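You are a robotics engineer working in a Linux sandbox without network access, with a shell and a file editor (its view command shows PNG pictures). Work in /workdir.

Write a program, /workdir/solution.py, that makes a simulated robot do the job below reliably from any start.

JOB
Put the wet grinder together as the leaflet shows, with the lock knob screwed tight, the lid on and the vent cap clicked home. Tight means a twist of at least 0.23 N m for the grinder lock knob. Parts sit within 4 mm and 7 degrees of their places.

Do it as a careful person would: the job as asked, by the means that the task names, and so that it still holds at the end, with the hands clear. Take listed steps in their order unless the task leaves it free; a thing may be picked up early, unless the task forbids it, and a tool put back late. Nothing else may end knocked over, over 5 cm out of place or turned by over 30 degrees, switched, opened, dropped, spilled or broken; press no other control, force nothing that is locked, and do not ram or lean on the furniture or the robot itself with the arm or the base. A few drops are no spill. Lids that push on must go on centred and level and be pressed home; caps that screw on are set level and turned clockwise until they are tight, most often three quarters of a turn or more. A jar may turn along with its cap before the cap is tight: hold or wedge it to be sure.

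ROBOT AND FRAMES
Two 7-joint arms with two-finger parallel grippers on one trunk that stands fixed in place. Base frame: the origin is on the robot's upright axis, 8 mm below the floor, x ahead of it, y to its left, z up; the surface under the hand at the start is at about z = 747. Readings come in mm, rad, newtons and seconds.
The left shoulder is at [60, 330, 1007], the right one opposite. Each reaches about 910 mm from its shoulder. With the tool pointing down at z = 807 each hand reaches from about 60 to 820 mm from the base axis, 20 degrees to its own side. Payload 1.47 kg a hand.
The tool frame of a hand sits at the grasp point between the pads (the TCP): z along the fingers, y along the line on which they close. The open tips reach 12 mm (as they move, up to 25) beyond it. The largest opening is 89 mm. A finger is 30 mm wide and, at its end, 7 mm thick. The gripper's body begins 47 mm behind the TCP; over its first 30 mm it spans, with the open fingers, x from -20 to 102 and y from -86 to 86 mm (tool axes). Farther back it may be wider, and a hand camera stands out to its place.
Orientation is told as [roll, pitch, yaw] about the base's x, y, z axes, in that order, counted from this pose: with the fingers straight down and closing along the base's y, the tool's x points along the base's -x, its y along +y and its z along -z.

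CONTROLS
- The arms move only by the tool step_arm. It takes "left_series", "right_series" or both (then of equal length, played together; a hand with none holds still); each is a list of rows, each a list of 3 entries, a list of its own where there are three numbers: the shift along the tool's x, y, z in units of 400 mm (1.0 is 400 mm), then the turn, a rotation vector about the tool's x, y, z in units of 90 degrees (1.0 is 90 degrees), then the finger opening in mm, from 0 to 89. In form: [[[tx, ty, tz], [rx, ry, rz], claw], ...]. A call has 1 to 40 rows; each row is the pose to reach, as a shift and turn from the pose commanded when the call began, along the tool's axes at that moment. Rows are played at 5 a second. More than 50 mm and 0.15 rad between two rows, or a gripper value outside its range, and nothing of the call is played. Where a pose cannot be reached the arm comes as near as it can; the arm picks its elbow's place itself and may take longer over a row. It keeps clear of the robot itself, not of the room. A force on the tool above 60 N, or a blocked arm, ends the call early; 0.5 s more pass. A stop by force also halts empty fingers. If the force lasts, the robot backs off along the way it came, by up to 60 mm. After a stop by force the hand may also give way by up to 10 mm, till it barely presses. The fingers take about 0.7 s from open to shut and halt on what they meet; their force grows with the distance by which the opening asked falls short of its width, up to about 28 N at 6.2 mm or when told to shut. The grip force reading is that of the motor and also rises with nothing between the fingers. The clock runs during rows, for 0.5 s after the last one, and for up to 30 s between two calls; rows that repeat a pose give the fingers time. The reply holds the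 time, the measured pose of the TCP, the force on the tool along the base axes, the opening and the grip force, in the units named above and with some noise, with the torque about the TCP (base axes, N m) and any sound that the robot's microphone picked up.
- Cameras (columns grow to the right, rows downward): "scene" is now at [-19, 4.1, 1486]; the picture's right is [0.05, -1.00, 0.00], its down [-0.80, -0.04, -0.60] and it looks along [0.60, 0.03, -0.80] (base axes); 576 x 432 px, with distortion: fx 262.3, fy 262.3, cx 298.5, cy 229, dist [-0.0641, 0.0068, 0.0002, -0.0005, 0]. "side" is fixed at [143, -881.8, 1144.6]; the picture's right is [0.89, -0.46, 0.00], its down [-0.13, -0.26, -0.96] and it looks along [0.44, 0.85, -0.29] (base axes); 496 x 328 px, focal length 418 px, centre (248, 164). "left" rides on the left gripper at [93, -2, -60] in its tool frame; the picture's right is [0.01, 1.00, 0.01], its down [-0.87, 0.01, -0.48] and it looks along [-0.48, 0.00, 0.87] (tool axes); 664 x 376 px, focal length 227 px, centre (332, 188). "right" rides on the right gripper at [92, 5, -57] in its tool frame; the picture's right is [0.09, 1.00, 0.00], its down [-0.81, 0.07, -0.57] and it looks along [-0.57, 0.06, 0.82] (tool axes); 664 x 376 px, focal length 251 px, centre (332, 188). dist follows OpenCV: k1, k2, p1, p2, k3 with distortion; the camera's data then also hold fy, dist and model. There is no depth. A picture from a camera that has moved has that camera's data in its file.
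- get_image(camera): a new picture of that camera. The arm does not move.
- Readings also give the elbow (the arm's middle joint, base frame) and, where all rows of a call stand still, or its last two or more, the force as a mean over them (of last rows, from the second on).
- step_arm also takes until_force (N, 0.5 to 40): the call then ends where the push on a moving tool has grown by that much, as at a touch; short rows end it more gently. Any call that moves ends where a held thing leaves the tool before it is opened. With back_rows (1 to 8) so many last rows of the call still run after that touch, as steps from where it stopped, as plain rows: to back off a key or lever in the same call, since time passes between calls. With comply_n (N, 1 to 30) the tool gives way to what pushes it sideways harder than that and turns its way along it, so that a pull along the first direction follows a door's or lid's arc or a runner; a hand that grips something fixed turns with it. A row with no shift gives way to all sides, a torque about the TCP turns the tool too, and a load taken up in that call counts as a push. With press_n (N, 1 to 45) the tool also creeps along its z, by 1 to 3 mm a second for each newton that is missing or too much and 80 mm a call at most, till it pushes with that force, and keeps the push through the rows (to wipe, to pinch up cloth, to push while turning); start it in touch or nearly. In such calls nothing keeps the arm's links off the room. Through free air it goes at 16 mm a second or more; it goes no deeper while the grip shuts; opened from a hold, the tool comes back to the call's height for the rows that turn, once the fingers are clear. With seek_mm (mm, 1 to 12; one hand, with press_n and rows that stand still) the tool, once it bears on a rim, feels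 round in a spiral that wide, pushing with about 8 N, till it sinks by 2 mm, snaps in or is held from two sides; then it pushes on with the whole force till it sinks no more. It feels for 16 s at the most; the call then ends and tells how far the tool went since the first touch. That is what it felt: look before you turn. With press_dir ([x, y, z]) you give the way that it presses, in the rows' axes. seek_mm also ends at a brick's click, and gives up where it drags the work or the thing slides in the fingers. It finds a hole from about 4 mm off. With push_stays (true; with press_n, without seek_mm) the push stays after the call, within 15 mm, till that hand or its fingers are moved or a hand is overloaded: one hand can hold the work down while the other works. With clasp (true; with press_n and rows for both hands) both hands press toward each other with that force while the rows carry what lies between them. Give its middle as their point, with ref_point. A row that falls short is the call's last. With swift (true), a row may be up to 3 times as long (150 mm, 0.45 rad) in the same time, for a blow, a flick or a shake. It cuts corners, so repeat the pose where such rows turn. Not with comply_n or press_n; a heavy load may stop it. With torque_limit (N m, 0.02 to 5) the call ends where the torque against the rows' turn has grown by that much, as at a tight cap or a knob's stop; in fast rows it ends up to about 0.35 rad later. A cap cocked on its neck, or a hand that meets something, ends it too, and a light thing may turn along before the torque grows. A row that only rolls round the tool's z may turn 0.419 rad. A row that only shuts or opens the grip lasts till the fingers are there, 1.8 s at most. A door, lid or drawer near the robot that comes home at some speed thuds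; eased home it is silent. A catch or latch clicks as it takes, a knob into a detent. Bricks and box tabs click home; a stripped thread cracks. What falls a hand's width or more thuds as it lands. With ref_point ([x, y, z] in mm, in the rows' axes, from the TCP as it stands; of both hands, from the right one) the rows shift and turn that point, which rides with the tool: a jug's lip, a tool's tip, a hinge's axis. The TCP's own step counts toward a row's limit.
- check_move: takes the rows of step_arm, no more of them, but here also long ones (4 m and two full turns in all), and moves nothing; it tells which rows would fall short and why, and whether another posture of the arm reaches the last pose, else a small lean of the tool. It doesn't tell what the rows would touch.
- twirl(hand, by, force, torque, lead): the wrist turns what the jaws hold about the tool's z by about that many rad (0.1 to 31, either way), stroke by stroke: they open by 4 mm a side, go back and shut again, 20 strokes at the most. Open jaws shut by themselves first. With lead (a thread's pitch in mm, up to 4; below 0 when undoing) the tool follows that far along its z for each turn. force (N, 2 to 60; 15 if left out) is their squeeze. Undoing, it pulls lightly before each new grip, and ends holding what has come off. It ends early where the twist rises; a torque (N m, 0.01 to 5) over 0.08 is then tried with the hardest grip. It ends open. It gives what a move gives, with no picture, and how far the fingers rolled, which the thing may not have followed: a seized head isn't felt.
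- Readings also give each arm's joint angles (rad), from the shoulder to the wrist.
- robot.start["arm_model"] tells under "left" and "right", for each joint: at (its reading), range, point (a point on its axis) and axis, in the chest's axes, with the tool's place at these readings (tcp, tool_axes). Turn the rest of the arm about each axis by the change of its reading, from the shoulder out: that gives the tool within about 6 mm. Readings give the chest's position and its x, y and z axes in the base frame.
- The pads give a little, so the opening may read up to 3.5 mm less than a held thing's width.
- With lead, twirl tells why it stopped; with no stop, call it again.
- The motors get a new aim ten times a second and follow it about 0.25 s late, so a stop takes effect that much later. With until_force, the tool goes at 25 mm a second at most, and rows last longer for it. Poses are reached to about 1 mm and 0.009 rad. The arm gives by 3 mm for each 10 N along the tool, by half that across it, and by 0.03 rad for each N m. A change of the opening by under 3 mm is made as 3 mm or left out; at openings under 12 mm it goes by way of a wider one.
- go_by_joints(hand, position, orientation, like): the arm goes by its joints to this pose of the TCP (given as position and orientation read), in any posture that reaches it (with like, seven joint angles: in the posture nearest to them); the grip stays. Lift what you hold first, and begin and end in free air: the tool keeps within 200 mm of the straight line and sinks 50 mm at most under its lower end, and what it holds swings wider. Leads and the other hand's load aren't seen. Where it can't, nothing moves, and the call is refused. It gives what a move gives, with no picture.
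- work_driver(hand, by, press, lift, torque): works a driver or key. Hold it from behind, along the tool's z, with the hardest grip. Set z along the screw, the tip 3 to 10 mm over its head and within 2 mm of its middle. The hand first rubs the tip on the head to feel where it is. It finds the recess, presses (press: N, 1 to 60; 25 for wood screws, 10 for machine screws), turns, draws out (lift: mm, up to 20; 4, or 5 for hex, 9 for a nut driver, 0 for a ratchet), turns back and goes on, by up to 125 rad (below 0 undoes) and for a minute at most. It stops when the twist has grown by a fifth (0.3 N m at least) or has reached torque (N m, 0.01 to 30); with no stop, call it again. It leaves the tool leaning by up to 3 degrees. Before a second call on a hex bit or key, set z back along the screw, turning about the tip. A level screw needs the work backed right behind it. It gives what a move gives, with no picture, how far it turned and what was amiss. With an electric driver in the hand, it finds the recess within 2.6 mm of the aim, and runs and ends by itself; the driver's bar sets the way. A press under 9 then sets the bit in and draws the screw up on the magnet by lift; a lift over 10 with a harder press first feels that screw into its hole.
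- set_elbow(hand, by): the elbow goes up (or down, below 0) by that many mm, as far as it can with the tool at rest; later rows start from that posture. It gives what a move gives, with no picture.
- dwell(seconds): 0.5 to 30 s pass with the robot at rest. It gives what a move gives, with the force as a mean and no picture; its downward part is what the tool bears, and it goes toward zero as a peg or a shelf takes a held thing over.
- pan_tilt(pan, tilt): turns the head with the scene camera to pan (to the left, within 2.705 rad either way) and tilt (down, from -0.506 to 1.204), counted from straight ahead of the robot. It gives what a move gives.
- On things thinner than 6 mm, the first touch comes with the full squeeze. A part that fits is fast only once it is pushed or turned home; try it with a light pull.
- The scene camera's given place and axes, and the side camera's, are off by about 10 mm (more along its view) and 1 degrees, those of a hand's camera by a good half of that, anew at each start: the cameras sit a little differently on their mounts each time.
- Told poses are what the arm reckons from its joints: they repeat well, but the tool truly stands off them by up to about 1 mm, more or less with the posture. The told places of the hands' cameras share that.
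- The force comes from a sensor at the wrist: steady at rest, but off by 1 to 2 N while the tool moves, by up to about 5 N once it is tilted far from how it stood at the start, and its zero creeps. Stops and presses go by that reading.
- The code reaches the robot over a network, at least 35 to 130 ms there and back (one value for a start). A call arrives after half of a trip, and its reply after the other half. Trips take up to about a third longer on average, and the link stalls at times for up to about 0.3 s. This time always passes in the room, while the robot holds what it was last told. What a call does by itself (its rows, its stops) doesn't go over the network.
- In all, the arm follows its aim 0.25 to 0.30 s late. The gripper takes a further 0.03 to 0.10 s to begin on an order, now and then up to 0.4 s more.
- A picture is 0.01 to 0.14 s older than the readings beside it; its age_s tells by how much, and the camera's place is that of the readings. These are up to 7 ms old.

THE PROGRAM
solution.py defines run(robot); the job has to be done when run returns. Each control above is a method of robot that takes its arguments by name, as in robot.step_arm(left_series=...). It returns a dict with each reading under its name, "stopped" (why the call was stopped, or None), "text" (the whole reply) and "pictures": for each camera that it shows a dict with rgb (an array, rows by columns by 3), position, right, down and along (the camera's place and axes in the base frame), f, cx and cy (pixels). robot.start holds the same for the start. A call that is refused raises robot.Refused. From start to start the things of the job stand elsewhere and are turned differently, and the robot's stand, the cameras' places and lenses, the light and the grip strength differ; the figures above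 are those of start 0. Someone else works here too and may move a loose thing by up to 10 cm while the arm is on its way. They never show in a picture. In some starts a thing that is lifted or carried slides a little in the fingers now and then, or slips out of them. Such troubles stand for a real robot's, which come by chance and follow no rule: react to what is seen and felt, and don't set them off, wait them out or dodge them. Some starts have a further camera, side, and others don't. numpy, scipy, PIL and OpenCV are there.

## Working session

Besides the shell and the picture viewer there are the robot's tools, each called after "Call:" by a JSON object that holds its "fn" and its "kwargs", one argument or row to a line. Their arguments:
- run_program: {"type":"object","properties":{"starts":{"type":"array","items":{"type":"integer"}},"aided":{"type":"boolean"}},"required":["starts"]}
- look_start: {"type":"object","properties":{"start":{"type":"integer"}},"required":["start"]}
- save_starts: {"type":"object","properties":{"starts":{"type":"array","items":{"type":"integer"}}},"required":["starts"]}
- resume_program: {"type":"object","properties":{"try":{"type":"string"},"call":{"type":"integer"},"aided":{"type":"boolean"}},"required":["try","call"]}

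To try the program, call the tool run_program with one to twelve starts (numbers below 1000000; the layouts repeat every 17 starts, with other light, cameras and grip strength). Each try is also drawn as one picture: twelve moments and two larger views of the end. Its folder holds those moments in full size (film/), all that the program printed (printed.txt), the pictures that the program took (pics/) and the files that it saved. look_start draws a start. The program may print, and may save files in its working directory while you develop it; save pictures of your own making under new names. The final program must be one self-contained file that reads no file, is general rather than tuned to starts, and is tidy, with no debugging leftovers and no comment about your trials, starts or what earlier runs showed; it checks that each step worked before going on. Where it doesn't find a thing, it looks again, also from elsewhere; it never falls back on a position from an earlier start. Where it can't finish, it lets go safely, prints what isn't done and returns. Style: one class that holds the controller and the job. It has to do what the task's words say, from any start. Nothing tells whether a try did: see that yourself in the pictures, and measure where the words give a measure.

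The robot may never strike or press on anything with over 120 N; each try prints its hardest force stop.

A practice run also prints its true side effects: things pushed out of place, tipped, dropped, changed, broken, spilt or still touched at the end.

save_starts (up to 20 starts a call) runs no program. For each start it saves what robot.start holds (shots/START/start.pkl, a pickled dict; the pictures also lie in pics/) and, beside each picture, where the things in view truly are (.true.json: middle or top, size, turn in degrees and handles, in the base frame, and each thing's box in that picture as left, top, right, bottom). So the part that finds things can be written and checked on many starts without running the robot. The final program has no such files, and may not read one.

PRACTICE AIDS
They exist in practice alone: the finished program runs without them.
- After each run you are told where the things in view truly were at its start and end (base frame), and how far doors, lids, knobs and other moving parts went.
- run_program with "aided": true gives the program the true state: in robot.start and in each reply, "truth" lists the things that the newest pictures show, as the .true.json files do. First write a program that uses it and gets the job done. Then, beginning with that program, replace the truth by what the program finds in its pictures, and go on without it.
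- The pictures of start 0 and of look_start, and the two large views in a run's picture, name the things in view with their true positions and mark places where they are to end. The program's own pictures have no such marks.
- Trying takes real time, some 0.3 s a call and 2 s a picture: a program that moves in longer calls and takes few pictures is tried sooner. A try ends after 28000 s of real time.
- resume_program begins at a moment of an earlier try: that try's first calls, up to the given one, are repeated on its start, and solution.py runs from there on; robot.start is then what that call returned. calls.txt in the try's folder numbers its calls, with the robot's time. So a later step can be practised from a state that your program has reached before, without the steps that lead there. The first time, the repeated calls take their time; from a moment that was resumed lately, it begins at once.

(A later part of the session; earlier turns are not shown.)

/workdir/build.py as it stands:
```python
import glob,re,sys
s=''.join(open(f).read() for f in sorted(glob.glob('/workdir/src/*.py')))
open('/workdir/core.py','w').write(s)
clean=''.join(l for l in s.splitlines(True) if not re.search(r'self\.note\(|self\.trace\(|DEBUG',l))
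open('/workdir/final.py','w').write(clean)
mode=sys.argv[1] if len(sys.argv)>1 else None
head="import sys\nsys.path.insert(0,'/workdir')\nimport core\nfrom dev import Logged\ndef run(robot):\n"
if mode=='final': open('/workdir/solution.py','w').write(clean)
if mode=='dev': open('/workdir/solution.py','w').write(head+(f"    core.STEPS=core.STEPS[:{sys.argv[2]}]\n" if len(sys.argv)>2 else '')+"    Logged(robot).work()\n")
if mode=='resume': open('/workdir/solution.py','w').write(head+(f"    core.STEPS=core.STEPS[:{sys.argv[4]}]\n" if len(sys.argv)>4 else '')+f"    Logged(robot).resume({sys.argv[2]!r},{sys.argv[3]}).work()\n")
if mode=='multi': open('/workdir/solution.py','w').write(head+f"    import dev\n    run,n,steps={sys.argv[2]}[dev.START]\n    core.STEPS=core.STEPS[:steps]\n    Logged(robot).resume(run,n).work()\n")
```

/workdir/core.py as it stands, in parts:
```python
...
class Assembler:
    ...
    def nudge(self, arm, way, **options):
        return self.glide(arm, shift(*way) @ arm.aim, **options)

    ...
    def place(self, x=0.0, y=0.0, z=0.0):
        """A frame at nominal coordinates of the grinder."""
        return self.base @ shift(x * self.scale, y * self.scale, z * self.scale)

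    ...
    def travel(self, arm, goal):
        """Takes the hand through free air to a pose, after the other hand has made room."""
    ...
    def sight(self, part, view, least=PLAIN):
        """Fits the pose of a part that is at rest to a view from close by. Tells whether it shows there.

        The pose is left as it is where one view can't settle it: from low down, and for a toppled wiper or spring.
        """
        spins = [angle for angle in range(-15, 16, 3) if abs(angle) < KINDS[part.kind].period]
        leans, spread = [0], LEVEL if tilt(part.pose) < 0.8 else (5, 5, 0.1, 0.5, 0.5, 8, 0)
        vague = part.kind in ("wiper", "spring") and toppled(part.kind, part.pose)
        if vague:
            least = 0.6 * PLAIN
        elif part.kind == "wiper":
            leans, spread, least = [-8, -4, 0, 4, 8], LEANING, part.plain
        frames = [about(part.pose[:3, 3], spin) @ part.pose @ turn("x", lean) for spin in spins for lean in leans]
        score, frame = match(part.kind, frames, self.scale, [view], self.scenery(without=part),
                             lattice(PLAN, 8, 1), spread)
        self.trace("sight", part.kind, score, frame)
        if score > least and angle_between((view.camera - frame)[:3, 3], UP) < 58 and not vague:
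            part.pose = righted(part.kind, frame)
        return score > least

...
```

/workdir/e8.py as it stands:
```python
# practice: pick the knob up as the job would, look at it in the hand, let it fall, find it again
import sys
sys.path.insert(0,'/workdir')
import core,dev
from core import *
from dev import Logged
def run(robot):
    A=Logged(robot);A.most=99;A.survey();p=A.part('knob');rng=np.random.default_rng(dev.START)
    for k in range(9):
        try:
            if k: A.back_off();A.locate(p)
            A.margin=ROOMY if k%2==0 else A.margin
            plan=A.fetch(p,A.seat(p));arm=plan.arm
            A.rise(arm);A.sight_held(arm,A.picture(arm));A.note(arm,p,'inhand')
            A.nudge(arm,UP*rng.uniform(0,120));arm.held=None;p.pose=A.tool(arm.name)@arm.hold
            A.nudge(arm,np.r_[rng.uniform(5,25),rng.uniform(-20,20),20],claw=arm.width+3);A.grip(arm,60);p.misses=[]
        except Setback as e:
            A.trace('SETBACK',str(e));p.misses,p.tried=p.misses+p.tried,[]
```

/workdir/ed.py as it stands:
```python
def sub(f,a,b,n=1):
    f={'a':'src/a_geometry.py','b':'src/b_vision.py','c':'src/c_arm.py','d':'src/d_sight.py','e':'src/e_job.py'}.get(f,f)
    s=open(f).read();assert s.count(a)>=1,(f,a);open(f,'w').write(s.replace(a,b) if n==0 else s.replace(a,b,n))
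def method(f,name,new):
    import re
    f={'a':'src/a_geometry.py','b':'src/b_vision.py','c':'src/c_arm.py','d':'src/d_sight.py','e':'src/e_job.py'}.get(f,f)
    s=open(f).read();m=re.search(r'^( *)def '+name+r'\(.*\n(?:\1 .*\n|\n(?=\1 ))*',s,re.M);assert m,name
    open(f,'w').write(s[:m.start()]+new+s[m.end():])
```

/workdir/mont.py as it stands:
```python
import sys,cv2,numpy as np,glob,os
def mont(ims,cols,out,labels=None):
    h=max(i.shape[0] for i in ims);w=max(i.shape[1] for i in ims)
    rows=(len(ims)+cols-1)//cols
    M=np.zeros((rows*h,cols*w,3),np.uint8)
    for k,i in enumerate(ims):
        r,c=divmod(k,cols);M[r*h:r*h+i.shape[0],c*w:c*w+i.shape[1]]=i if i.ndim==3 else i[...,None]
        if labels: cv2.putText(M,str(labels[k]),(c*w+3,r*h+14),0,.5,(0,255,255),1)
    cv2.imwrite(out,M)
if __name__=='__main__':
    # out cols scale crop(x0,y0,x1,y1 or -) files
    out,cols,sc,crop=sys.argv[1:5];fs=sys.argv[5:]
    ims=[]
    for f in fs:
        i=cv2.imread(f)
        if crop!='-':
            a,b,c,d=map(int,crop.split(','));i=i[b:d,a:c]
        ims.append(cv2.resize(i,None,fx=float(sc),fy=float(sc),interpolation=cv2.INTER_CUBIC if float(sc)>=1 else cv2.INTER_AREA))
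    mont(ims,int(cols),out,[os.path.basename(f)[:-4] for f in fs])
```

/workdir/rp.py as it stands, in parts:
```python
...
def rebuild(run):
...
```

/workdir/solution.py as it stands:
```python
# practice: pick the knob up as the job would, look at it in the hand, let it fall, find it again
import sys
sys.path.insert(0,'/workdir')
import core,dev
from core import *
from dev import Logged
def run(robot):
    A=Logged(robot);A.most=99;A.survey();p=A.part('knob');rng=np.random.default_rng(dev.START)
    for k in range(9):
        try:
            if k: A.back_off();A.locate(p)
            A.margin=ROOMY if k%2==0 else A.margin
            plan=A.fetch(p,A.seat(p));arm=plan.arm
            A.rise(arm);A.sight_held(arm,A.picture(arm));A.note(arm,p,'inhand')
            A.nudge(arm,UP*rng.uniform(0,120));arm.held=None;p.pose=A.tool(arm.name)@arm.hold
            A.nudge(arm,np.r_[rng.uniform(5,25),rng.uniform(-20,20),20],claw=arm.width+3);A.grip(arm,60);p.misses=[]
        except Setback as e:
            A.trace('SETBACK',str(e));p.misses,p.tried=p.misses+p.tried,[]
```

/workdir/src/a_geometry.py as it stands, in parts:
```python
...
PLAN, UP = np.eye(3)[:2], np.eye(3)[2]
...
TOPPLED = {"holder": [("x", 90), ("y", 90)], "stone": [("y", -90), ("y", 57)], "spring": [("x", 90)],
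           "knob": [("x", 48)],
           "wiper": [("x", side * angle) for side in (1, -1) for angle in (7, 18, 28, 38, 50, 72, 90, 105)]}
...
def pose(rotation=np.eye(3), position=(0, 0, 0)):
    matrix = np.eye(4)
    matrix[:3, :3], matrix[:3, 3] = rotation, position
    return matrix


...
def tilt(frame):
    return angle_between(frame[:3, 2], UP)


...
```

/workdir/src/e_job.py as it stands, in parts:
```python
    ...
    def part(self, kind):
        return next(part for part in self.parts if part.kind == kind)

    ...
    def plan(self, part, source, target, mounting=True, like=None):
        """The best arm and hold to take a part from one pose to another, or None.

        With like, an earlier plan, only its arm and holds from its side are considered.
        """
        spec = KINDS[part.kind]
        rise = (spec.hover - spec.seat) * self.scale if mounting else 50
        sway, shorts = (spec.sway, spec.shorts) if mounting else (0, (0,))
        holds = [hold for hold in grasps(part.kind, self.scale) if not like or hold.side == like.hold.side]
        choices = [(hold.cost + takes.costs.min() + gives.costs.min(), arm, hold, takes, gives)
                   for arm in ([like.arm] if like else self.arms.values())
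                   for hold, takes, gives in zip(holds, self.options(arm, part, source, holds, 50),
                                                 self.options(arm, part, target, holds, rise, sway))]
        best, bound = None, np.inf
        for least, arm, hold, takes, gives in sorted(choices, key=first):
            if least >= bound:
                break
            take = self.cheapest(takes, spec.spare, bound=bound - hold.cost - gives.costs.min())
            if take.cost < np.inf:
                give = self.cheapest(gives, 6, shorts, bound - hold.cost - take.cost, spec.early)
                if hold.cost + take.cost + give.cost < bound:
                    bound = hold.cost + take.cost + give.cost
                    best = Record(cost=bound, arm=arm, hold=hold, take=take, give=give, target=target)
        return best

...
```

```bash
cd /workdir && python - <<'E'
from ed import *
sub('a','"knob": [("x", 48)]','"knob": [("x", 48), ("x", 90)]')
sub('d','vague = part.kind in ("wiper", "spring") and','vague = part.kind in ("wiper", "spring", "knob") and')
sub('d','and for a toppled wiper or spring.','and for a small, toppled part.')
sub('e','''        With like, an earlier plan, only its arm and holds from its side are considered.
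        """
''','''        With like, an earlier plan, only its arm and holds from its side are considered.
        A toppled knob isn't mounted straight away: it would meet its thread askew.
        """
        if mounting and part.kind == "knob" and tilt(source) > 30:
            return None
''')
sub('e8.py','A.most=99;','A.most=99;A.fails=0;')
sub('e8.py',"A.nudge(arm,UP*rng.uniform(0,120));","A.travel(arm,pose(arm.aim[:3,:3],(A.place(-215,-215 if k%2 else -190,rng.uniform(60,130))[:3,3])));")
sub('e8.py',"np.r_[rng.uniform(5,25),rng.uniform(-20,20),20]","np.r_[rng.uniform(0,9),rng.uniform(-6,9),10]")
sub('e8.py','range(9)','range(8)')
E
python build.py; cp e8.py solution.py; python - <<'E'
from rp import *
from mont import mont
A,view=rebuild('039_start114')
N=sorted(int(os.path.basename(f)[:3]) for f in glob.glob('runs/039_start114/pics/*.png') if '000_' not in f)
print(N[-60:])
E
```

```text
[591, 594, 598, 602, 605, 609, 612, 618, 621, 624, 629, 632, 638, 641, 644, 648, 652, 655, 658, 661, 666, 670, 673, 676, 679, 682, 685, 688, 692, 697, 700, 703, 706, 710, 714, 717, 720, 723, 729, 735, 738, 741, 745, 748, 758, 773, 778, 781, 789, 876, 885, 890, 894, 897, 906, 926, 931, 934, 943, 966]
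```

Call:
{"fn": "run_program", "kwargs": {
  "starts": [119,52,543,507],
  "aided": true
}}

```text
start 119: the program ran to its end; ended at 576 s after 301 calls; force stops 0; side effects: wg knob was dropped, not set down; picture: runs/047_start119/film.png
truly, at the start (base frame, mm): blue shaft seal middle [533.0, 343.0, 764.0], turned 130.0 degrees; black drive coupling middle [377.0, 147.0, 764.0], turned -71.0 degrees; steel grinder drum middle [698.0, 341.0, 805.0], turned 119.0 degrees; red thrust bush middle [440.0, 281.0, 764.0], turned 101.0 degrees; white stone holder middle [529.0, 211.0, 786.0], turned 165.0 degrees; roller stone middle [503.0, 106.0, 790.0], turned -1.0 degrees; blue batter wiper middle [508.0, -55.0, 790.0], turned -178.0 degrees; roller stone middle [501.0, 16.0, 790.0], turned 179.0 degrees; blue batter wiper middle [505.0, -122.0, 791.0], turned 179.0 degrees; yellow keeper disc middle [422.0, -343.0, 764.0], turned -62.0 degrees; pressure spring middle [470.0, -336.0, 769.0], turned -67.0 degrees; brass spring collar middle [535.0, -434.0, 753.0], turned -107.0 degrees; clear grinder lid middle [663.0, -310.0, 780.0], turned 108.0 degrees; grinder lock knob middle [358.0, -165.0, 763.0], turned -27.0 degrees; white vent cap middle [437.0, -273.0, 766.0], turned 66.0 degrees; green work board middle [579.0, -30.0, 760.0], turned -91.0 degrees
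truly, at the end (base frame, mm): blue shaft seal middle [533.0, 343.0, 764.0], turned 130.0 degrees; black drive coupling middle [377.0, 147.0, 764.0], turned -71.0 degrees; steel grinder drum middle [698.0, 341.0, 805.0], turned 119.0 degrees; red thrust bush middle [440.0, 281.0, 764.0], turned 101.0 degrees; white stone holder middle [529.0, 211.0, 786.0], turned 165.0 degrees; roller stone middle [503.0, 106.0, 790.0], turned -1.0 degrees; blue batter wiper middle [508.0, -55.0, 790.0], turned -178.0 degrees; roller stone middle [501.0, 16.0, 790.0], turned 179.0 degrees; blue batter wiper middle [505.0, -122.0, 791.0], turned 179.0 degrees; yellow keeper disc middle [422.0, -343.0, 764.0], turned -62.0 degrees; pressure spring middle [470.0, -336.0, 769.0], turned -67.0 degrees; brass spring collar middle [535.0, -434.0, 753.0], turned -107.0 degrees; clear grinder lid middle [663.0, -310.0, 780.0], turned 108.0 degrees; grinder lock knob middle [464.0, -161.0, 776.0], turned -66.0 degrees; white vent cap middle [437.0, -273.0, 766.0], turned 66.0 degrees; green work board middle [579.0, -30.0, 760.0], turned -91.0 degrees

start 52: the program ran to its end; ended at 593 s after 360 calls; force stops 0; side effects: wg knob was dropped, not set down; picture: runs/047_start52/film.png
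truly, at the start (base frame, mm): blue shaft seal middle [458.0, 40.0, 754.0], turned 105.0 degrees; black drive coupling middle [633.0, 196.0, 760.0], turned 118.0 degrees; steel grinder drum middle [807.0, 283.0, 799.0], turned 121.0 degrees; red thrust bush middle [542.0, 338.0, 757.0], turned 169.0 degrees; white stone holder middle [513.0, 245.0, 779.0], turned -131.0 degrees; roller stone middle [592.0, 102.0, 783.0], turned -4.0 degrees; blue batter wiper middle [592.0, -118.0, 784.0], turned 165.0 degrees; roller stone middle [586.0, -3.0, 783.0], turned 177.0 degrees; blue batter wiper middle [582.0, -159.0, 784.0], turned 176.0 degrees; yellow keeper disc middle [600.0, -222.0, 756.0], turned -156.0 degrees; pressure spring middle [582.0, -434.0, 762.0], turned -139.0 degrees; brass spring collar middle [476.0, -337.0, 756.0], turned 133.0 degrees; clear grinder lid middle [733.0, -356.0, 774.0], turned -99.0 degrees; grinder lock knob middle [521.0, -457.0, 756.0], turned -2.0 degrees; white vent cap middle [574.0, -320.0, 759.0], turned -143.0 degrees; green work board middle [666.0, -54.0, 752.0], turned -93.0 degrees
truly, at the end (base frame, mm): blue shaft seal middle [458.0, 40.0, 754.0], turned 105.0 degrees; black drive coupling middle [633.0, 196.0, 760.0], turned 118.0 degrees; steel grinder drum middle [807.0, 283.0, 799.0], turned 121.0 degrees; red thrust bush middle [542.0, 338.0, 757.0], turned 169.0 degrees; white stone holder middle [513.0, 245.0, 779.0], turned -131.0 degrees; roller stone middle [592.0, 102.0, 783.0], turned -4.0 degrees; blue batter wiper middle [592.0, -118.0, 784.0], turned 165.0 degrees; roller stone middle [586.0, -3.0, 783.0], turned 177.0 degrees; blue batter wiper middle [582.0, -159.0, 784.0], turned 176.0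 degrees; yellow keeper disc middle [600.0, -222.0, 756.0], turned -156.0 degrees; pressure spring middle [582.0, -434.0, 762.0], turned -139.0 degrees; brass spring collar middle [476.0, -337.0, 756.0], turned 133.0 degrees; clear grinder lid middle [733.0, -356.0, 774.0], turned -99.0 degrees; grinder lock knob middle [505.0, -225.0, 764.0], turned -153.0 degrees; white vent cap middle [574.0, -320.0, 759.0], turned -143.0 degrees; green work board middle [666.0, -54.0, 752.0], turned -93.0 degrees

start 543: the program ran to its end; ended at 637 s after 383 calls; force stops 0; side effects: wg knob was dropped, not set down; picture: runs/047_start543/film.png
truly, at the start (base frame, mm): blue shaft seal middle [549.0, 237.0, 758.0], turned -29.0 degrees; black drive coupling middle [385.0, 394.0, 757.0], turned 163.0 degrees; steel grinder drum middle [669.0, 294.0, 799.0], turned 45.0 degrees; red thrust bush middle [406.0, 279.0, 758.0], turned -42.0 degrees; white stone holder middle [576.0, 475.0, 768.0], turned 90.0 degrees; roller stone middle [498.0, 189.0, 784.0], turned -3.0 degrees; blue batter wiper middle [484.0, -4.0, 784.0], turned 179.0 degrees; roller stone middle [490.0, 105.0, 784.0], turned 175.0 degrees; blue batter wiper middle [484.0, -36.0, 785.0], turned 175.0 degrees; yellow keeper disc middle [492.0, -112.0, 757.0], turned -155.0 degrees; pressure spring middle [609.0, -145.0, 763.0], turned -102.0 degrees; brass spring collar middle [373.0, -186.0, 757.0], turned -26.0 degrees; clear grinder lid middle [608.0, -316.0, 774.0], turned -38.0 degrees; grinder lock knob middle [451.0, -188.0, 764.0], turned 83.0 degrees; white vent cap middle [410.0, -282.0, 760.0], turned 154.0 degrees; green work board middle [567.0, 53.0, 753.0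], turned -95.0 degrees
truly, at the end (base frame, mm): blue shaft seal middle [549.0, 237.0, 758.0], turned -29.0 degrees; black drive coupling middle [385.0, 394.0, 757.0], turned 163.0 degrees; steel grinder drum middle [669.0, 294.0, 799.0], turned 45.0 degrees; red thrust bush middle [406.0, 279.0, 758.0], turned -42.0 degrees; white stone holder middle [576.0, 475.0, 768.0], turned 90.0 degrees; roller stone middle [498.0, 189.0, 784.0], turned -3.0 degrees; blue batter wiper middle [484.0, -4.0, 784.0], turned 179.0 degrees; roller stone middle [490.0, 105.0, 784.0], turned 175.0 degrees; blue batter wiper middle [484.0, -36.0, 785.0], turned 175.0 degrees; yellow keeper disc middle [492.0, -112.0, 757.0], turned -155.0 degrees; pressure spring middle [609.0, -145.0, 763.0], turned -102.0 degrees; brass spring collar middle [373.0, -186.0, 757.0], turned -26.0 degrees; clear grinder lid middle [608.0, -316.0, 774.0], turned -38.0 degrees; grinder lock knob middle [435.0, -69.0, 769.0], turned -55.0 degrees; white vent cap middle [410.0, -282.0, 760.0], turned 154.0 degrees; green work board middle [567.0, 53.0, 753.0], turned -95.0 degrees

start 507: the program ran to its end; ended at 541 s after 335 calls; force stops 0; side effects: none; picture: runs/047_start507/film.png
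truly, at the start (base frame, mm): blue shaft seal middle [294.0, 254.0, 766.0], turned 0.0 degrees; black drive coupling middle [396.0, 449.0, 764.0], turned -27.0 degrees; steel grinder drum middle [571.0, 365.0, 809.0], turned -147.0 degrees; red thrust bush middle [406.0, 370.0, 766.0], turned -6.0 degrees; white stone holder middle [315.0, 141.0, 789.0], turned 63.0 degrees; roller stone middle [415.0, 187.0, 793.0], turned 8.0 degrees; blue batter wiper middle [426.0, 16.0, 793.0], turned -164.0 degrees; roller stone middle [425.0, 87.0, 793.0], turned -175.0 degrees; blue batter wiper middle [425.0, -73.0, 793.0], turned -175.0 degrees; yellow keeper disc middle [456.0, -207.0, 766.0], turned 157.0 degrees; pressure spring middle [474.0, -308.0, 771.0], turned -59.0 degrees; brass spring collar middle [437.0, -390.0, 754.0], turned 150.0 degrees; clear grinder lid middle [625.0, -246.0, 783.0], turned -60.0 degrees; grinder lock knob middle [357.0, -278.0, 773.0], turned 104.0 degrees; white vent cap middle [382.0, -190.0, 768.0], turned 131.0 degrees; wet grinder base middle [595.0, 46.0, 875.0], turned -85.0 degrees
truly, at the end (base frame, mm): blue shaft seal middle [294.0, 254.0, 766.0], turned 0.0 degrees; black drive coupling middle [396.0, 449.0, 764.0], turned -27.0 degrees; steel grinder drum middle [571.0, 365.0, 809.0], turned -147.0 degrees; red thrust bush middle [406.0, 370.0, 766.0], turned -6.0 degrees; white stone holder middle [315.0, 141.0, 789.0], turned 63.0 degrees; roller stone middle [415.0, 187.0, 793.0], turned 8.0 degrees; blue batter wiper middle [426.0, 16.0, 793.0], turned -164.0 degrees; roller stone middle [425.0, 87.0, 793.0], turned -175.0 degrees; blue batter wiper middle [425.0, -73.0, 793.0], turned -175.0 degrees; yellow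 keeper disc middle [456.0, -207.0, 766.0], turned 157.0 degrees; pressure spring middle [474.0, -308.0, 771.0], turned -59.0 degrees; brass spring collar middle [437.0, -390.0, 754.0], turned 150.0 degrees; clear grinder lid middle [625.0, -246.0, 783.0], turned -60.0 degrees; grinder lock knob middle [433.0, -133.0, 778.0], turned 103.0 degrees; white vent cap middle [382.0, -190.0, 768.0], turned 131.0 degrees; green work board middle [511.0, 48.0, 761.0], turned -85.0 degrees
```

```bash
cd /workdir && cat kn.sh && ls -d */ | head -50 && ./kn.sh '047*' | head -150
```

```text
#!/bin/bash
for d in /workdir/runs/$1; do echo "--- ${d##*/}"; grep -E "^##" $d/log.txt | grep -E "${2:-knob}" | grep -vE "${3:-sight|held}" | sed -E 's/  +/ /g; s/\[ /[/g; s/ \]/]/g; s/^## //; s/next\[[^]]*\] //; s/knob //' | cut -c1-110; done
__pycache__/
pics/
runs/
shots/
src/
src_pre_wrap/
start0/
v/
--- 047_start119
42 p11 find w0.54 0.24 [-299.4 -177. 3.2] t 45.7 err [-0.3 -0.4 -1.5] tilt 50
51 p14 find w0.57 0.24 [-299.1 -176.1 3.2] t 47.3 err [-0. 0.5 -1.5] tilt 50
51 STOPOVER 34 [348.1 -162.6 781.2] az -169 lean -11 roll -11 onward False
64 lifted [-299.7 -175.8 57.4] err [0.4 -0.1 -1.3] tilt 49 yaw -27.0
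81 p19 find w0.65 0.44 [-243.5 -184.8 12.2] t 0.0 err [0.3 -0.2 -0.5] tilt 0
93 lifted [-245.3 -185.5 66.6] err [-0.5 0.3 -0.1] tilt 1 yaw -80.0
95 inhand [-245.2 -185. 66.7] err [-0.3 0.7 -0.] tilt 1 yaw -80.0
109 p25 find w0.65 0.33 [-204.5 -175.1 14.5] t 47.5 err [-0.6 -0.1 -2.2] tilt 49
118 p28 find w0.67 0.34 [-204.3 -175.1 14.5] t 45.8 err [-0.3 -0.1 -2.2] tilt 49
118 STOPOVER 34 [461.5 -161.3 792.8] az 47 lean -10 roll -11 onward False
130 lifted [-204.3 -175. 68.9] err [-0.3 -0. -0.9] tilt 49 yaw -68.0
131 SETBACK the slipped out of the fingers
142 p33 find w0.62 0.37 [-242.4 -185.4 12.2] t 0.0 err [0.4 0.2 -0.5] tilt 0
151 p36 find w0.65 0.43 [-242.4 -185.6 12.2] t 0.0 err [0.5 0.1 -0.5] tilt 0
165 lifted [-243.7 -186.1 66.7] err [0.1 -0.4 -0.1] tilt 0 yaw -16.0
167 inhand [-243.6 -186. 66.] err [0.2 -0.3 -0.8] tilt 0 yaw -16.0
182 p42 find w0.62 0.37 [-214.6 -195.3 12.2] t 0.0 err [0.1 -0.2 -0.5] tilt 0
191 p45 find w0.59 0.41 [-165.6 -235.5 12.2] t 0.0 err [0.2 -0.1 -0.5] tilt 0
203 lifted [-166.3 -235.2 66.5] err [-0.5 1.2 -0.3] tilt 0 yaw -24.0
205 inhand [-166.1 -235.1 67.4] err [-0.3 0.3 0.6] tilt 0 yaw -24.0
219 p51 find w0.61 0.35 [-217.7 -209.4 12.2] t 0.0 err [-0.3 -0.1 -0.5] tilt 0
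228 p54 find w0.61 0.43 [-217.5 -209.3 12.2] t 0.0 err [-0.1 -0. -0.5] tilt 0
240 lifted [-217.5 -210.4 66.5] err [0.8 -1.1 -0.2] tilt 0 yaw -28.0
242 inhand [-218.5 -208.3 66.5] err [-0.1 1. -0.2] tilt 0 yaw -28.0
256 p60 find w0.53 0.22 [-190.8 -169.7 12.2] t 0.0 err [2.2 1. -5.5] tilt 90
265 p63 find w0.53 0.23 [-193.3 -170.3 19.] t 88.1 err [-0.2 0.4 1.3] tilt 90
265 SETBACK there is no hold on the knob
274 p66 find w0.54 0.23 [-190.8 -169.7 12.2] t 0.0 err [2.2 1. -5.5] tilt 90
283 p69 find w0.53 0.24 [-193. -171. 18.1] t 88.2 err [-0. -0.2 0.5] tilt 90
283 SETBACK there is no hold on the knob
292 p72 find w0.53 0.24 [-190.7 -169.7 12.2] t 0.0 err [2.3 1. -5.5] tilt 90
301 p75 find w0.53 0.24 [-192.9 -171.3 18.6] t 89.2 err [0.1 -0.6 0.9] tilt 90
301 SETBACK there is no hold on the knob
--- 047_start507
42 p11 find w0.73 0.36 [-255.8 -335.6 12.2] t 0.0 err [-1.1 -0.6 -0.5] tilt 0
51 p14 find w0.71 0.32 [-256.1 -335.2 12.2] t 0.0 err [-1.5 -0.2 -0.5] tilt 0
64 lifted [-255.5 -336.1 64.4] err [-0.9 -1. -1.] tilt 0 yaw 104.0
66 inhand [-255.7 -336.4 64.1] err [-1. -1.4 -0.3] tilt 0 yaw 104.0
80 p20 find w0.66 0.36 [-212.1 -197.9 12.2] t 0.0 err [-1.8 -1.2 -0.5] tilt 0
89 p23 find w0.67 0.37 [-211.3 -197.7 12.2] t 0.0 err [-1. -0.8 -0.5] tilt 0
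101 lifted [-211.5 -197.6 63.9] err [-0.2 0.3 -0.5] tilt 0 yaw 99.0
104 inhand [-212.1 -196.9 73.4] err [-0.9 0.8 -0.6] tilt 0 yaw 99.0
118 p29 find w0.65 0.35 [-211.5 -203.7 12.2] t 0.0 err [-1.7 -0.2 -0.5] tilt 0
127 p32 find w0.66 0.37 [-211.1 -203.5 12.2] t 0.0 err [-1.3 0.1 -0.5] tilt 0
139 lifted [-211.6 -202.5 64.7] err [-0.9 1.1 -0.6] tilt 0 yaw 106.0
141 inhand [-211.5 -203. 65.1] err [-0.7 0.6 -0.2] tilt 0 yaw 106.0
156 p38 find w0.67 0.35 [-209.7 -183.2 12.2] t 0.0 err [-1.7 -0.6 -0.5] tilt 0
165 p41 find w0.68 0.35 [-208.7 -183.4 12.2] t 0.0 err [-0.7 -0.7 -0.5] tilt 0
177 lifted [-210.1 -182.7 64.] err [-1.1 0.8 -0.4] tilt 0 yaw 109.0
180 inhand [-209.6 -182.8 103.2] err [-0.6 0.8 -0.5] tilt 0 yaw 109.0
194 p47 find w0.64 0.34 [-204.4 -205. 12.2] t 0.0 err [-1.1 0.2 -0.5] tilt 0
203 p50 find w0.67 0.39 [-203.7 -205.2 12.2] t 0.0 err [-0.4 0. -0.5] tilt 0
215 lifted [-205.2 -204.5 63.9] err [-1. 0.6 -0.6] tilt 1 yaw 111.0
217 inhand [-204.7 -205. 63.9] err [-0.4 0.2 -0.5] tilt 1 yaw 111.0
232 p56 find w0.66 0.34 [-208.2 -184.1 12.2] t 0.0 err [-2.1 -0.4 -0.5] tilt 0
241 p59 find w0.67 0.36 [-207.3 -183.9 12.2] t 0.0 err [-1.2 -0.1 -0.5] tilt 0
253 lifted [-208. -183.2 63.8] err [-0.9 0.5 0.3] tilt 0 yaw 111.0
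256 inhand [-208.2 -183.2 93.] err [-1.1 0.5 -0.1] tilt 0 yaw 111.0
270 p65 find w0.66 0.36 [-212.1 -208.4 12.2] t 0.0 err [-1.8 -0.1 -0.5] tilt 0
279 p68 find w0.67 0.34 [-211. -208.6 12.2] t 0.0 err [-0.6 -0.2 -0.5] tilt 0
291 lifted [-211.9 -207.4 64.4] err [-0.7 0.9 -0.] tilt 0 yaw 115.0
293 inhand [-211.7 -207.2 64.2] err [-0.5 1.2 -0.2] tilt 0 yaw 115.0
308 p74 find w0.65 0.33 [-223.2 -181.4 12.2] t 0.0 err [-1.9 -0.1 -0.5] tilt 0
317 p77 find w0.68 0.37 [-222.6 -181.5 12.2] t 0.0 err [-1.3 -0.1 -0.5] tilt 0
329 lifted [-222.8 -181.3 64.4] err [-0.5 0.1 0.] tilt 0 yaw 113.0
332 inhand [-223.2 -181.2 92.4] err [-1. 0.2 -0.8] tilt 0 yaw 113.0
--- 047_start52
42 p11 find w0.68 0.36 [-194.9 -432.6 3.2] t 48.5 err [0.1 -1.4 -1.1] tilt 47
51 p14 find w0.61 0.23 [-194.8 -432.3 3.2] t 48.7 err [0.2 -1.1 -1.1] tilt 47
51 STOPOVER 35 [522.9 -452.6 776.8] az 73 lean 1 roll 0 onward False
64 lifted [-195.3 -432.3 54.8] err [-0.3 -1.2 0.7] tilt 47 yaw -3.0
66 SETBACK the slipped out of the fingers
77 p19 find w0.67 0.36 [-250.5 -199.6 12.2] t 0.0 err [0.4 0.5 0.3] tilt 0
86 p22 find w0.68 0.4 [-250.4 -199.5 12.2] t 0.0 err [0.5 0.7 0.3] tilt 0
100 lifted [-250.8 -200.9 63.7] err [-0. -1.8 1.] tilt 0 yaw 52.0
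102 inhand [-250.8 -200.5 64.1] err [-0. -1.5 0.4] tilt 0 yaw 52.0
117 p28 find w0.66 0.39 [-200.3 -218.1 12.2] t 0.0 err [-0.5 0.2 0.3] tilt 0
126 p31 find w0.68 0.41 [-200. -218. 12.2] t 0.0 err [-0.1 0.3 0.3] tilt 0
138 lifted [-201.1 -217.1 64.6] err [-0.2 1.3 0.9] tilt 0 yaw 46.0
140 inhand [-200.9 -216.9 64.1] err [-0. 0.5 0.4] tilt 0 yaw 46.0
154 p37 find w0.66 0.37 [-212.1 -183.7 12.2] t 0.0 err [0.3 -0.3 0.3] tilt 0
163 p40 find w0.69 0.36 [-212.1 -183.9 12.2] t 0.0 err [0.3 -0.5 0.3] tilt 0
175 lifted [-212.6 -182.9 64.] err [-0.1 0.6 0.3] tilt 0 yaw 50.0
178 inhand [-212.8 -183.1 73.3] err [-0.3 1.4 0.] tilt 0 yaw 50.0
192 p46 find w0.66 0.38 [-205.6 -210.1 12.2] t 0.0 err [-0.5 -0.2 0.3] tilt 0
201 p49 find w0.68 0.4 [-205.2 -209.8 12.2] t 0.0 err [-0. 0.1 0.3] tilt 0
213 lifted [-206.2 -208.8 63.9] err [-0. 1.3 1.2] tilt 0 yaw 57.0
215 inhand [-206. -208.7 63.5] err [0.2 1.4 0.8] tilt 0 yaw 57.0
229 p55 find w0.53 0.28 [-255.7 -188.4 12.2] t 0.0 err [-2.4 0.5 -4.7] tilt 90
238 p58 find w0.57 0.25 [-252.3 -189.4 16.7] t 90.0 err [1.1 -0.8 -0.] tilt 90
238 STOPOVER 35 [456.6 -201.9 780.] az -179 lean -45 roll 0 onward False
252 lifted [-252.9 -189. 68.7] err [1.5 -0.3 1.2] tilt 90 yaw 91.0
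269 p63 find w0.69 0.38 [-242.4 -206.1 12.2] t 0.0 err [-0.6 0.2 0.3] tilt 0
281 lifted [-242.7 -205.3 64.] err [0.1 1.1 0.3] tilt 0 yaw -138.0
283 inhand [-242.3 -205.5 63.3] err [-0.5 0.9 -0.5] tilt 0 yaw -138.0
297 p69 find w0.65 0.39 [-218.4 -209.7 12.2] t 0.0 err [0.2 0.1 0.3] tilt 0
306 p72 find w0.69 0.39 [-218.2 -209.6 12.2] t 0.0 err [0.4 0.1 0.3] tilt 0
318 lifted [-218.1 -210.5 64.2] err [0.5 -0.8 0.5] tilt 0 yaw -143.0
320 inhand [-218.3 -209.1 64.] err [-0.7 0.7 0.3] tilt 0 yaw -143.0
334 p78 find w0.65 0.38 [-224.6 -185.5 12.2] t 0.0 err [0.1 -0.4 0.3] tilt 0
343 p81 find w0.68 0.4 [-224.1 -185.4 12.2] t 0.0 err [0.8 -0.3 0.3] tilt 0
355 lifted [-225.3 -184.7 63.5] err [-0.5 0.5 0.8] tilt 0 yaw -148.0
357 inhand [-225. -184.4 62.8] err [-0.1 0.8 0.] tilt 0 yaw -148.0
--- 047_start543
42 p11 find w0.65 0.38 [-170.7 -282.3 12.2] t 0.0 err [0.4 0.7 1.5] tilt 0
51 p14 find w0.58 0.39 [-170.4 -282.6 12.2] t 0.0 err [0.6 0.4 1.5] tilt 0
63 lifted [-171. -281.4 65.1] err [-0.8 0.7 1.5] tilt 0 yaw 83.0
65 inhand [-171.1 -281.4 64.7] err [0.1 0.7 1.1] tilt 0 yaw 83.0
80 p20 find w0.58 0.38 [-213.3 -181.5 12.2] t 0.0 err [-0.5 1.3 1.5] tilt 0
89 p23 find w0.60 0.39 [-212.5 -182. 12.2] t 0.0 err [0.3 0.7 1.5] tilt 0
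103 lifted [-211.3 -182.1 65.1] err [1.5 -0.5 0.5] tilt 0 yaw 85.0
105 inhand [-211.3 -182.4 65.5] err [1.4 -0.8 1.9] tilt 0 yaw 85.0
120 p29 find w0.56 0.37 [-210.4 -208.3 12.2] t 0.0 err [-0.1 0.7 1.5] tilt 0
129 p32 find w0.60 0.39 [-209.5 -208.7 12.2] t 0.0 err [0.8 0.3 1.5] tilt 0
141 lifted [-210.1 -208.4 65.5] err [-0.7 0.6 0.9] tilt 0 yaw 83.0
143 inhand [-210.2 -208.4 65.1] err [-0.9 0.6 0.5] tilt 0 yaw 83.0
157 p38 find w0.58 0.37 [-221.9 -187.9 12.2] t 0.0 err [-0.8 0.6 1.5] tilt 0
166 p41 find w0.61 0.39 [-220.7 -188.2 12.2] t 0.0 err [0.3 0.1 1.5] tilt 0
180 lifted [-221.6 -190.1 65.3] err [-0.7 -1.7 0.7] tilt 0 yaw 81.0
182 inhand [-221.5 -190.1 64.1] err [-0.6 -1.8 0.5] tilt 0 yaw 81.0
196 p47 find w0.59 0.38 [-236.9 -215. 14.5] t 47.7 err [0.3 0.4 -0.2] tilt 49
205 p50 find w0.63 0.29 [-236.4 -215.8 14.5] t 48.5 err [0.9 -0.5 -0.2] tilt 49
205 STOPOVER 35 [380.7 -109.6 786.2] az 159 lean -20 roll 0 onward False
219 lifted [-236.5 -215.3 67.1] err [0.7 -1. -0.4] tilt 50 yaw 81.0
236 p55 find w0.66 0.38 [-178.3 256.4 12.2] t 0.0 err [0.1 0.4 1.5] tilt 0
248 lifted [-179.2 256.6 65.] err [0.2 0.6 1.4] tilt 0 yaw -153.0
250 inhand [-178.8 256.6 64.1] err [0.6 0.6 0.5] tilt 0 yaw -153.0
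266 p61 find w0.60 0.35 [-237.6 -180.6 14.5] t 48.3 err [-0.1 0.4 -0.2] tilt 49
275 p64 find w0.63 0.29 [-237.2 -180.6 14.5] t 46.4 err [0.3 0.4 -0.2] tilt 49
275 STOPOVER 35 [383. -77.4 786.6] az 179 lean -18 roll -0 onward False
289 lifted [-237.7 -180.5 68.1] err [0.7 -0.5 -0.4] tilt 49 yaw -144.0
306 p69 find w0.65 0.39 [-178. 256.7 12.2] t 0.0 err [0.4 -0.3 1.5] tilt 0
318 lifted [-178.4 257.9 65.3] err [0.2 0.9 0.7] tilt 0 yaw -54.0
320 inhand [-178.3 257.5 65.1] err [0.1 0.4 0.5] tilt 0 yaw -54.0
337 p75 find w0.58 0.38 [-211.2 -208.9 12.2] t 0.0 err [0.1 1.1 1.5] tilt 0
346 p78 find w0.60 0.41 [-210.5 -209.4 12.2] t 0.0 err [0.8 0.7 1.5] tilt 0
358 lifted [-211. -208.4 65.2] err [-0.7 0.7 0.6] tilt 0 yaw -52.0
360 inhand [-211.2 -208.1 65.8] err [-0.9 1. 1.3] tilt 0 yaw -52.0
374 p84 find w0.47 0.23 [-195.7 -166.2 12.2] t 0.0 err [1.8 2.1 -3.5] tilt 90
383 p87 find w0.46 0.23 [-198.4 -167.2 16.7] t 90.0 err [-1. 1.4 1.1] tilt 90
383 SETBACK there is no hold on the knob
```

```bash
cd /workdir && cat e8.py | head -70; ./kn.sh '047_start543' | tail -8; wc -l src/*.py
```

```text
# practice: pick the knob up as the job would, look at it in the hand, let it fall, find it again
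import sys
sys.path.insert(0,'/workdir')
import core,dev
from core import *
from dev import Logged
def run(robot):
    A=Logged(robot);A.most=99;A.fails=0;A.survey();p=A.part('knob');rng=np.random.default_rng(dev.START)
    for k in range(8):
        try:
            if k: A.back_off();A.locate(p)
            A.margin=ROOMY if k%2==0 else A.margin
            plan=A.fetch(p,A.seat(p));arm=plan.arm
            A.rise(arm);A.sight_held(arm,A.picture(arm));A.note(arm,p,'inhand')
            A.travel(arm,pose(arm.aim[:3,:3],(A.place(-215,-215 if k%2 else -190,rng.uniform(60,130))[:3,3])));arm.held=None;p.pose=A.tool(arm.name)@arm.hold
            A.nudge(arm,np.r_[rng.uniform(0,9),rng.uniform(-6,9),10],claw=arm.width+3);A.grip(arm,60);p.misses=[]
        except Setback as e:
            A.trace('SETBACK',str(e));p.misses,p.tried=p.misses+p.tried,[]
320 inhand [-178.3 257.5 65.1] err [0.1 0.4 0.5] tilt 0 yaw -54.0
337 p75 find w0.58 0.38 [-211.2 -208.9 12.2] t 0.0 err [0.1 1.1 1.5] tilt 0
346 p78 find w0.60 0.41 [-210.5 -209.4 12.2] t 0.0 err [0.8 0.7 1.5] tilt 0
358 lifted [-211. -208.4 65.2] err [-0.7 0.7 0.6] tilt 0 yaw -52.0
360 inhand [-211.2 -208.1 65.8] err [-0.9 1. 1.3] tilt 0 yaw -52.0
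374 p84 find w0.47 0.23 [-195.7 -166.2 12.2] t 0.0 err [1.8 2.1 -3.5] tilt 90
383 p87 find w0.46 0.23 [-198.4 -167.2 16.7] t 90.0 err [-1. 1.4 1.1] tilt 90
383 SETBACK there is no hold on the knob
   382 src/a_geometry.py
   408 src/b_vision.py
   275 src/c_arm.py
   271 src/d_sight.py
   535 src/e_job.py
  1871 total
```

```bash
cd /workdir && grep -n "def " src/e_job.py src/d_sight.py src/c_arm.py | cut -c1-140
```

```text
src/e_job.py:4:    def part(self, kind):
src/e_job.py:7:    def loose(self, kind):
src/e_job.py:10:    def twins(self, part):
src/e_job.py:13:    def seat(self, part, slot=None):
src/e_job.py:22:    def seated(self, part):
src/e_job.py:25:    def options(self, arm, part, frame, holds, rise, sway=0):
src/e_job.py:40:    def cheapest(self, option, spare, shorts=(0,), bound=np.inf, early=3):
src/e_job.py:56:    def plan(self, part, source, target, mounting=True, like=None):
src/e_job.py:84:    def stopover(self, part, seat):
src/e_job.py:117:    def choose(self, kind):
src/e_job.py:139:    def press(self, arm, goal, limit, axis, sway):
src/e_job.py:161:    def search(self, arm, goal):
src/e_job.py:173:    def lower(self, arm, final, short):
src/e_job.py:200:    def seize(self, arm, part, hold):
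src/e_job.py:207:    def lift(self, arm):
src/e_job.py:212:    def release(self, arm):
src/e_job.py:221:    def set_down(self, arm, frame):
src/e_job.py:228:    def reach_down(self, arm, part, take):
src/e_job.py:235:    def unmoved(self, arm, part, planned, leeway):
src/e_job.py:243:    def pick(self, part, seat):
src/e_job.py:263:    def fetch(self, part, seat):
src/e_job.py:284:    def carry(self, plan):
src/e_job.py:308:    def put_on(self, part):
src/e_job.py:317:    def come_over(self, part, seat, holds, spare, shorts=(0,)):
src/e_job.py:337:    def work_down(self, part, seat):
src/e_job.py:348:    def touch(self, part, frame, spots):
src/e_job.py:358:    def drag(self, part):
src/e_job.py:373:    def click(self, arm):
src/e_job.py:380:    def push_home(self, part):
src/e_job.py:395:    def twist(self, arm, axis):
src/e_job.py:400:    def strokes(self, arm, knob, axis):
src/e_job.py:413:    def square_up(self, arm, axis):
src/e_job.py:424:    def screw(self, arm):
src/e_job.py:457:    def back_off(self):
src/e_job.py:467:    def withdraw(self):
src/e_job.py:476:    def advance(self, part):
src/e_job.py:494:    def mount(self, kind):
src/e_job.py:518:    def work(self):
src/e_job.py:534:def run(robot):
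src/d_sight.py:4:    def picture(self, arm):
src/d_sight.py:11:    def looks(self, arm, *wishes):
src/d_sight.py:25:    def tour(self, arm):
src/d_sight.py:36:    def scenery(self, without=None):
src/d_sight.py:44:    def survey(self):
src/d_sight.py:71:    def level_camera(self, arm, views):
src/d_sight.py:79:    def rests(self, kind, spot, fallen):
src/d_sight.py:106:    def spots(self, part, views, fallen):
src/d_sight.py:128:    def odds(self, part, frame, spread):
src/d_sight.py:138:    def find(self, part, views, fallen=False):
src/d_sight.py:156:    def find_again(self, part, views):
src/d_sight.py:163:    def inspect(self, part):
src/d_sight.py:170:    def sight(self, part, view, least=PLAIN):
src/d_sight.py:190:    def sight_held(self, arm, view):
src/d_sight.py:205:    def sight_base(self, views, leeway):
src/d_sight.py:224:    def sight_seated(self, part, seat, views):
src/d_sight.py:238:    def sight_lag(self, view):
src/d_sight.py:248:    def locate(self, part):
src/c_arm.py:6:    def __init__(self, robot):
src/c_arm.py:18:    def read_arm(self, hand):
src/c_arm.py:28:    def tool(self, hand):
src/c_arm.py:32:    def reading(self, arm, name):
src/c_arm.py:35:    def call(self, control, **arguments):
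src/c_arm.py:44:    def check_load(self, arm):
src/c_arm.py:50:    def follow(self, arm, poses, **stops):
src/c_arm.py:61:    def glide(self, arm, goal, speed=150.0, claw=None, wait=0, **stops):
src/c_arm.py:69:    def orbit(self, arm, axis, angle, sink=0.0, pace=8.0, wait=0, **stops):
src/c_arm.py:75:    def nudge(self, arm, way, **options):
src/c_arm.py:78:    def grip(self, arm, opening):
src/c_arm.py:84:    def place(self, x=0.0, y=0.0, z=0.0):
src/c_arm.py:88:    def level(self, height):
src/c_arm.py:91:    def skin(self, kind):
src/c_arm.py:102:    def load(self, arm):
src/c_arm.py:106:    def solids(self, without=None):
src/c_arm.py:126:    def clearance(self, tools, opening, solids, load=None):
src/c_arm.py:133:    def link_clearance(self, arm, joints, solids):
src/c_arm.py:144:    def strain(self, arm, tools, solids):
src/c_arm.py:152:    def reachable(self, arm, tools):
src/c_arm.py:159:    def waypoints(self, arm, goal):
src/c_arm.py:172:    def route(self, arm, goal, margin):
src/c_arm.py:182:        def free(a, b):
src/c_arm.py:207:    def travel(self, arm, goal):
src/c_arm.py:223:    def unwind(self, arm):
src/c_arm.py:234:    def rise(self, arm):
src/c_arm.py:242:    def swing(self, arm, goal, joints=None, halvings=3):
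src/c_arm.py:261:    def viewpoint(self, arm, target, reach, swing, slant):
```

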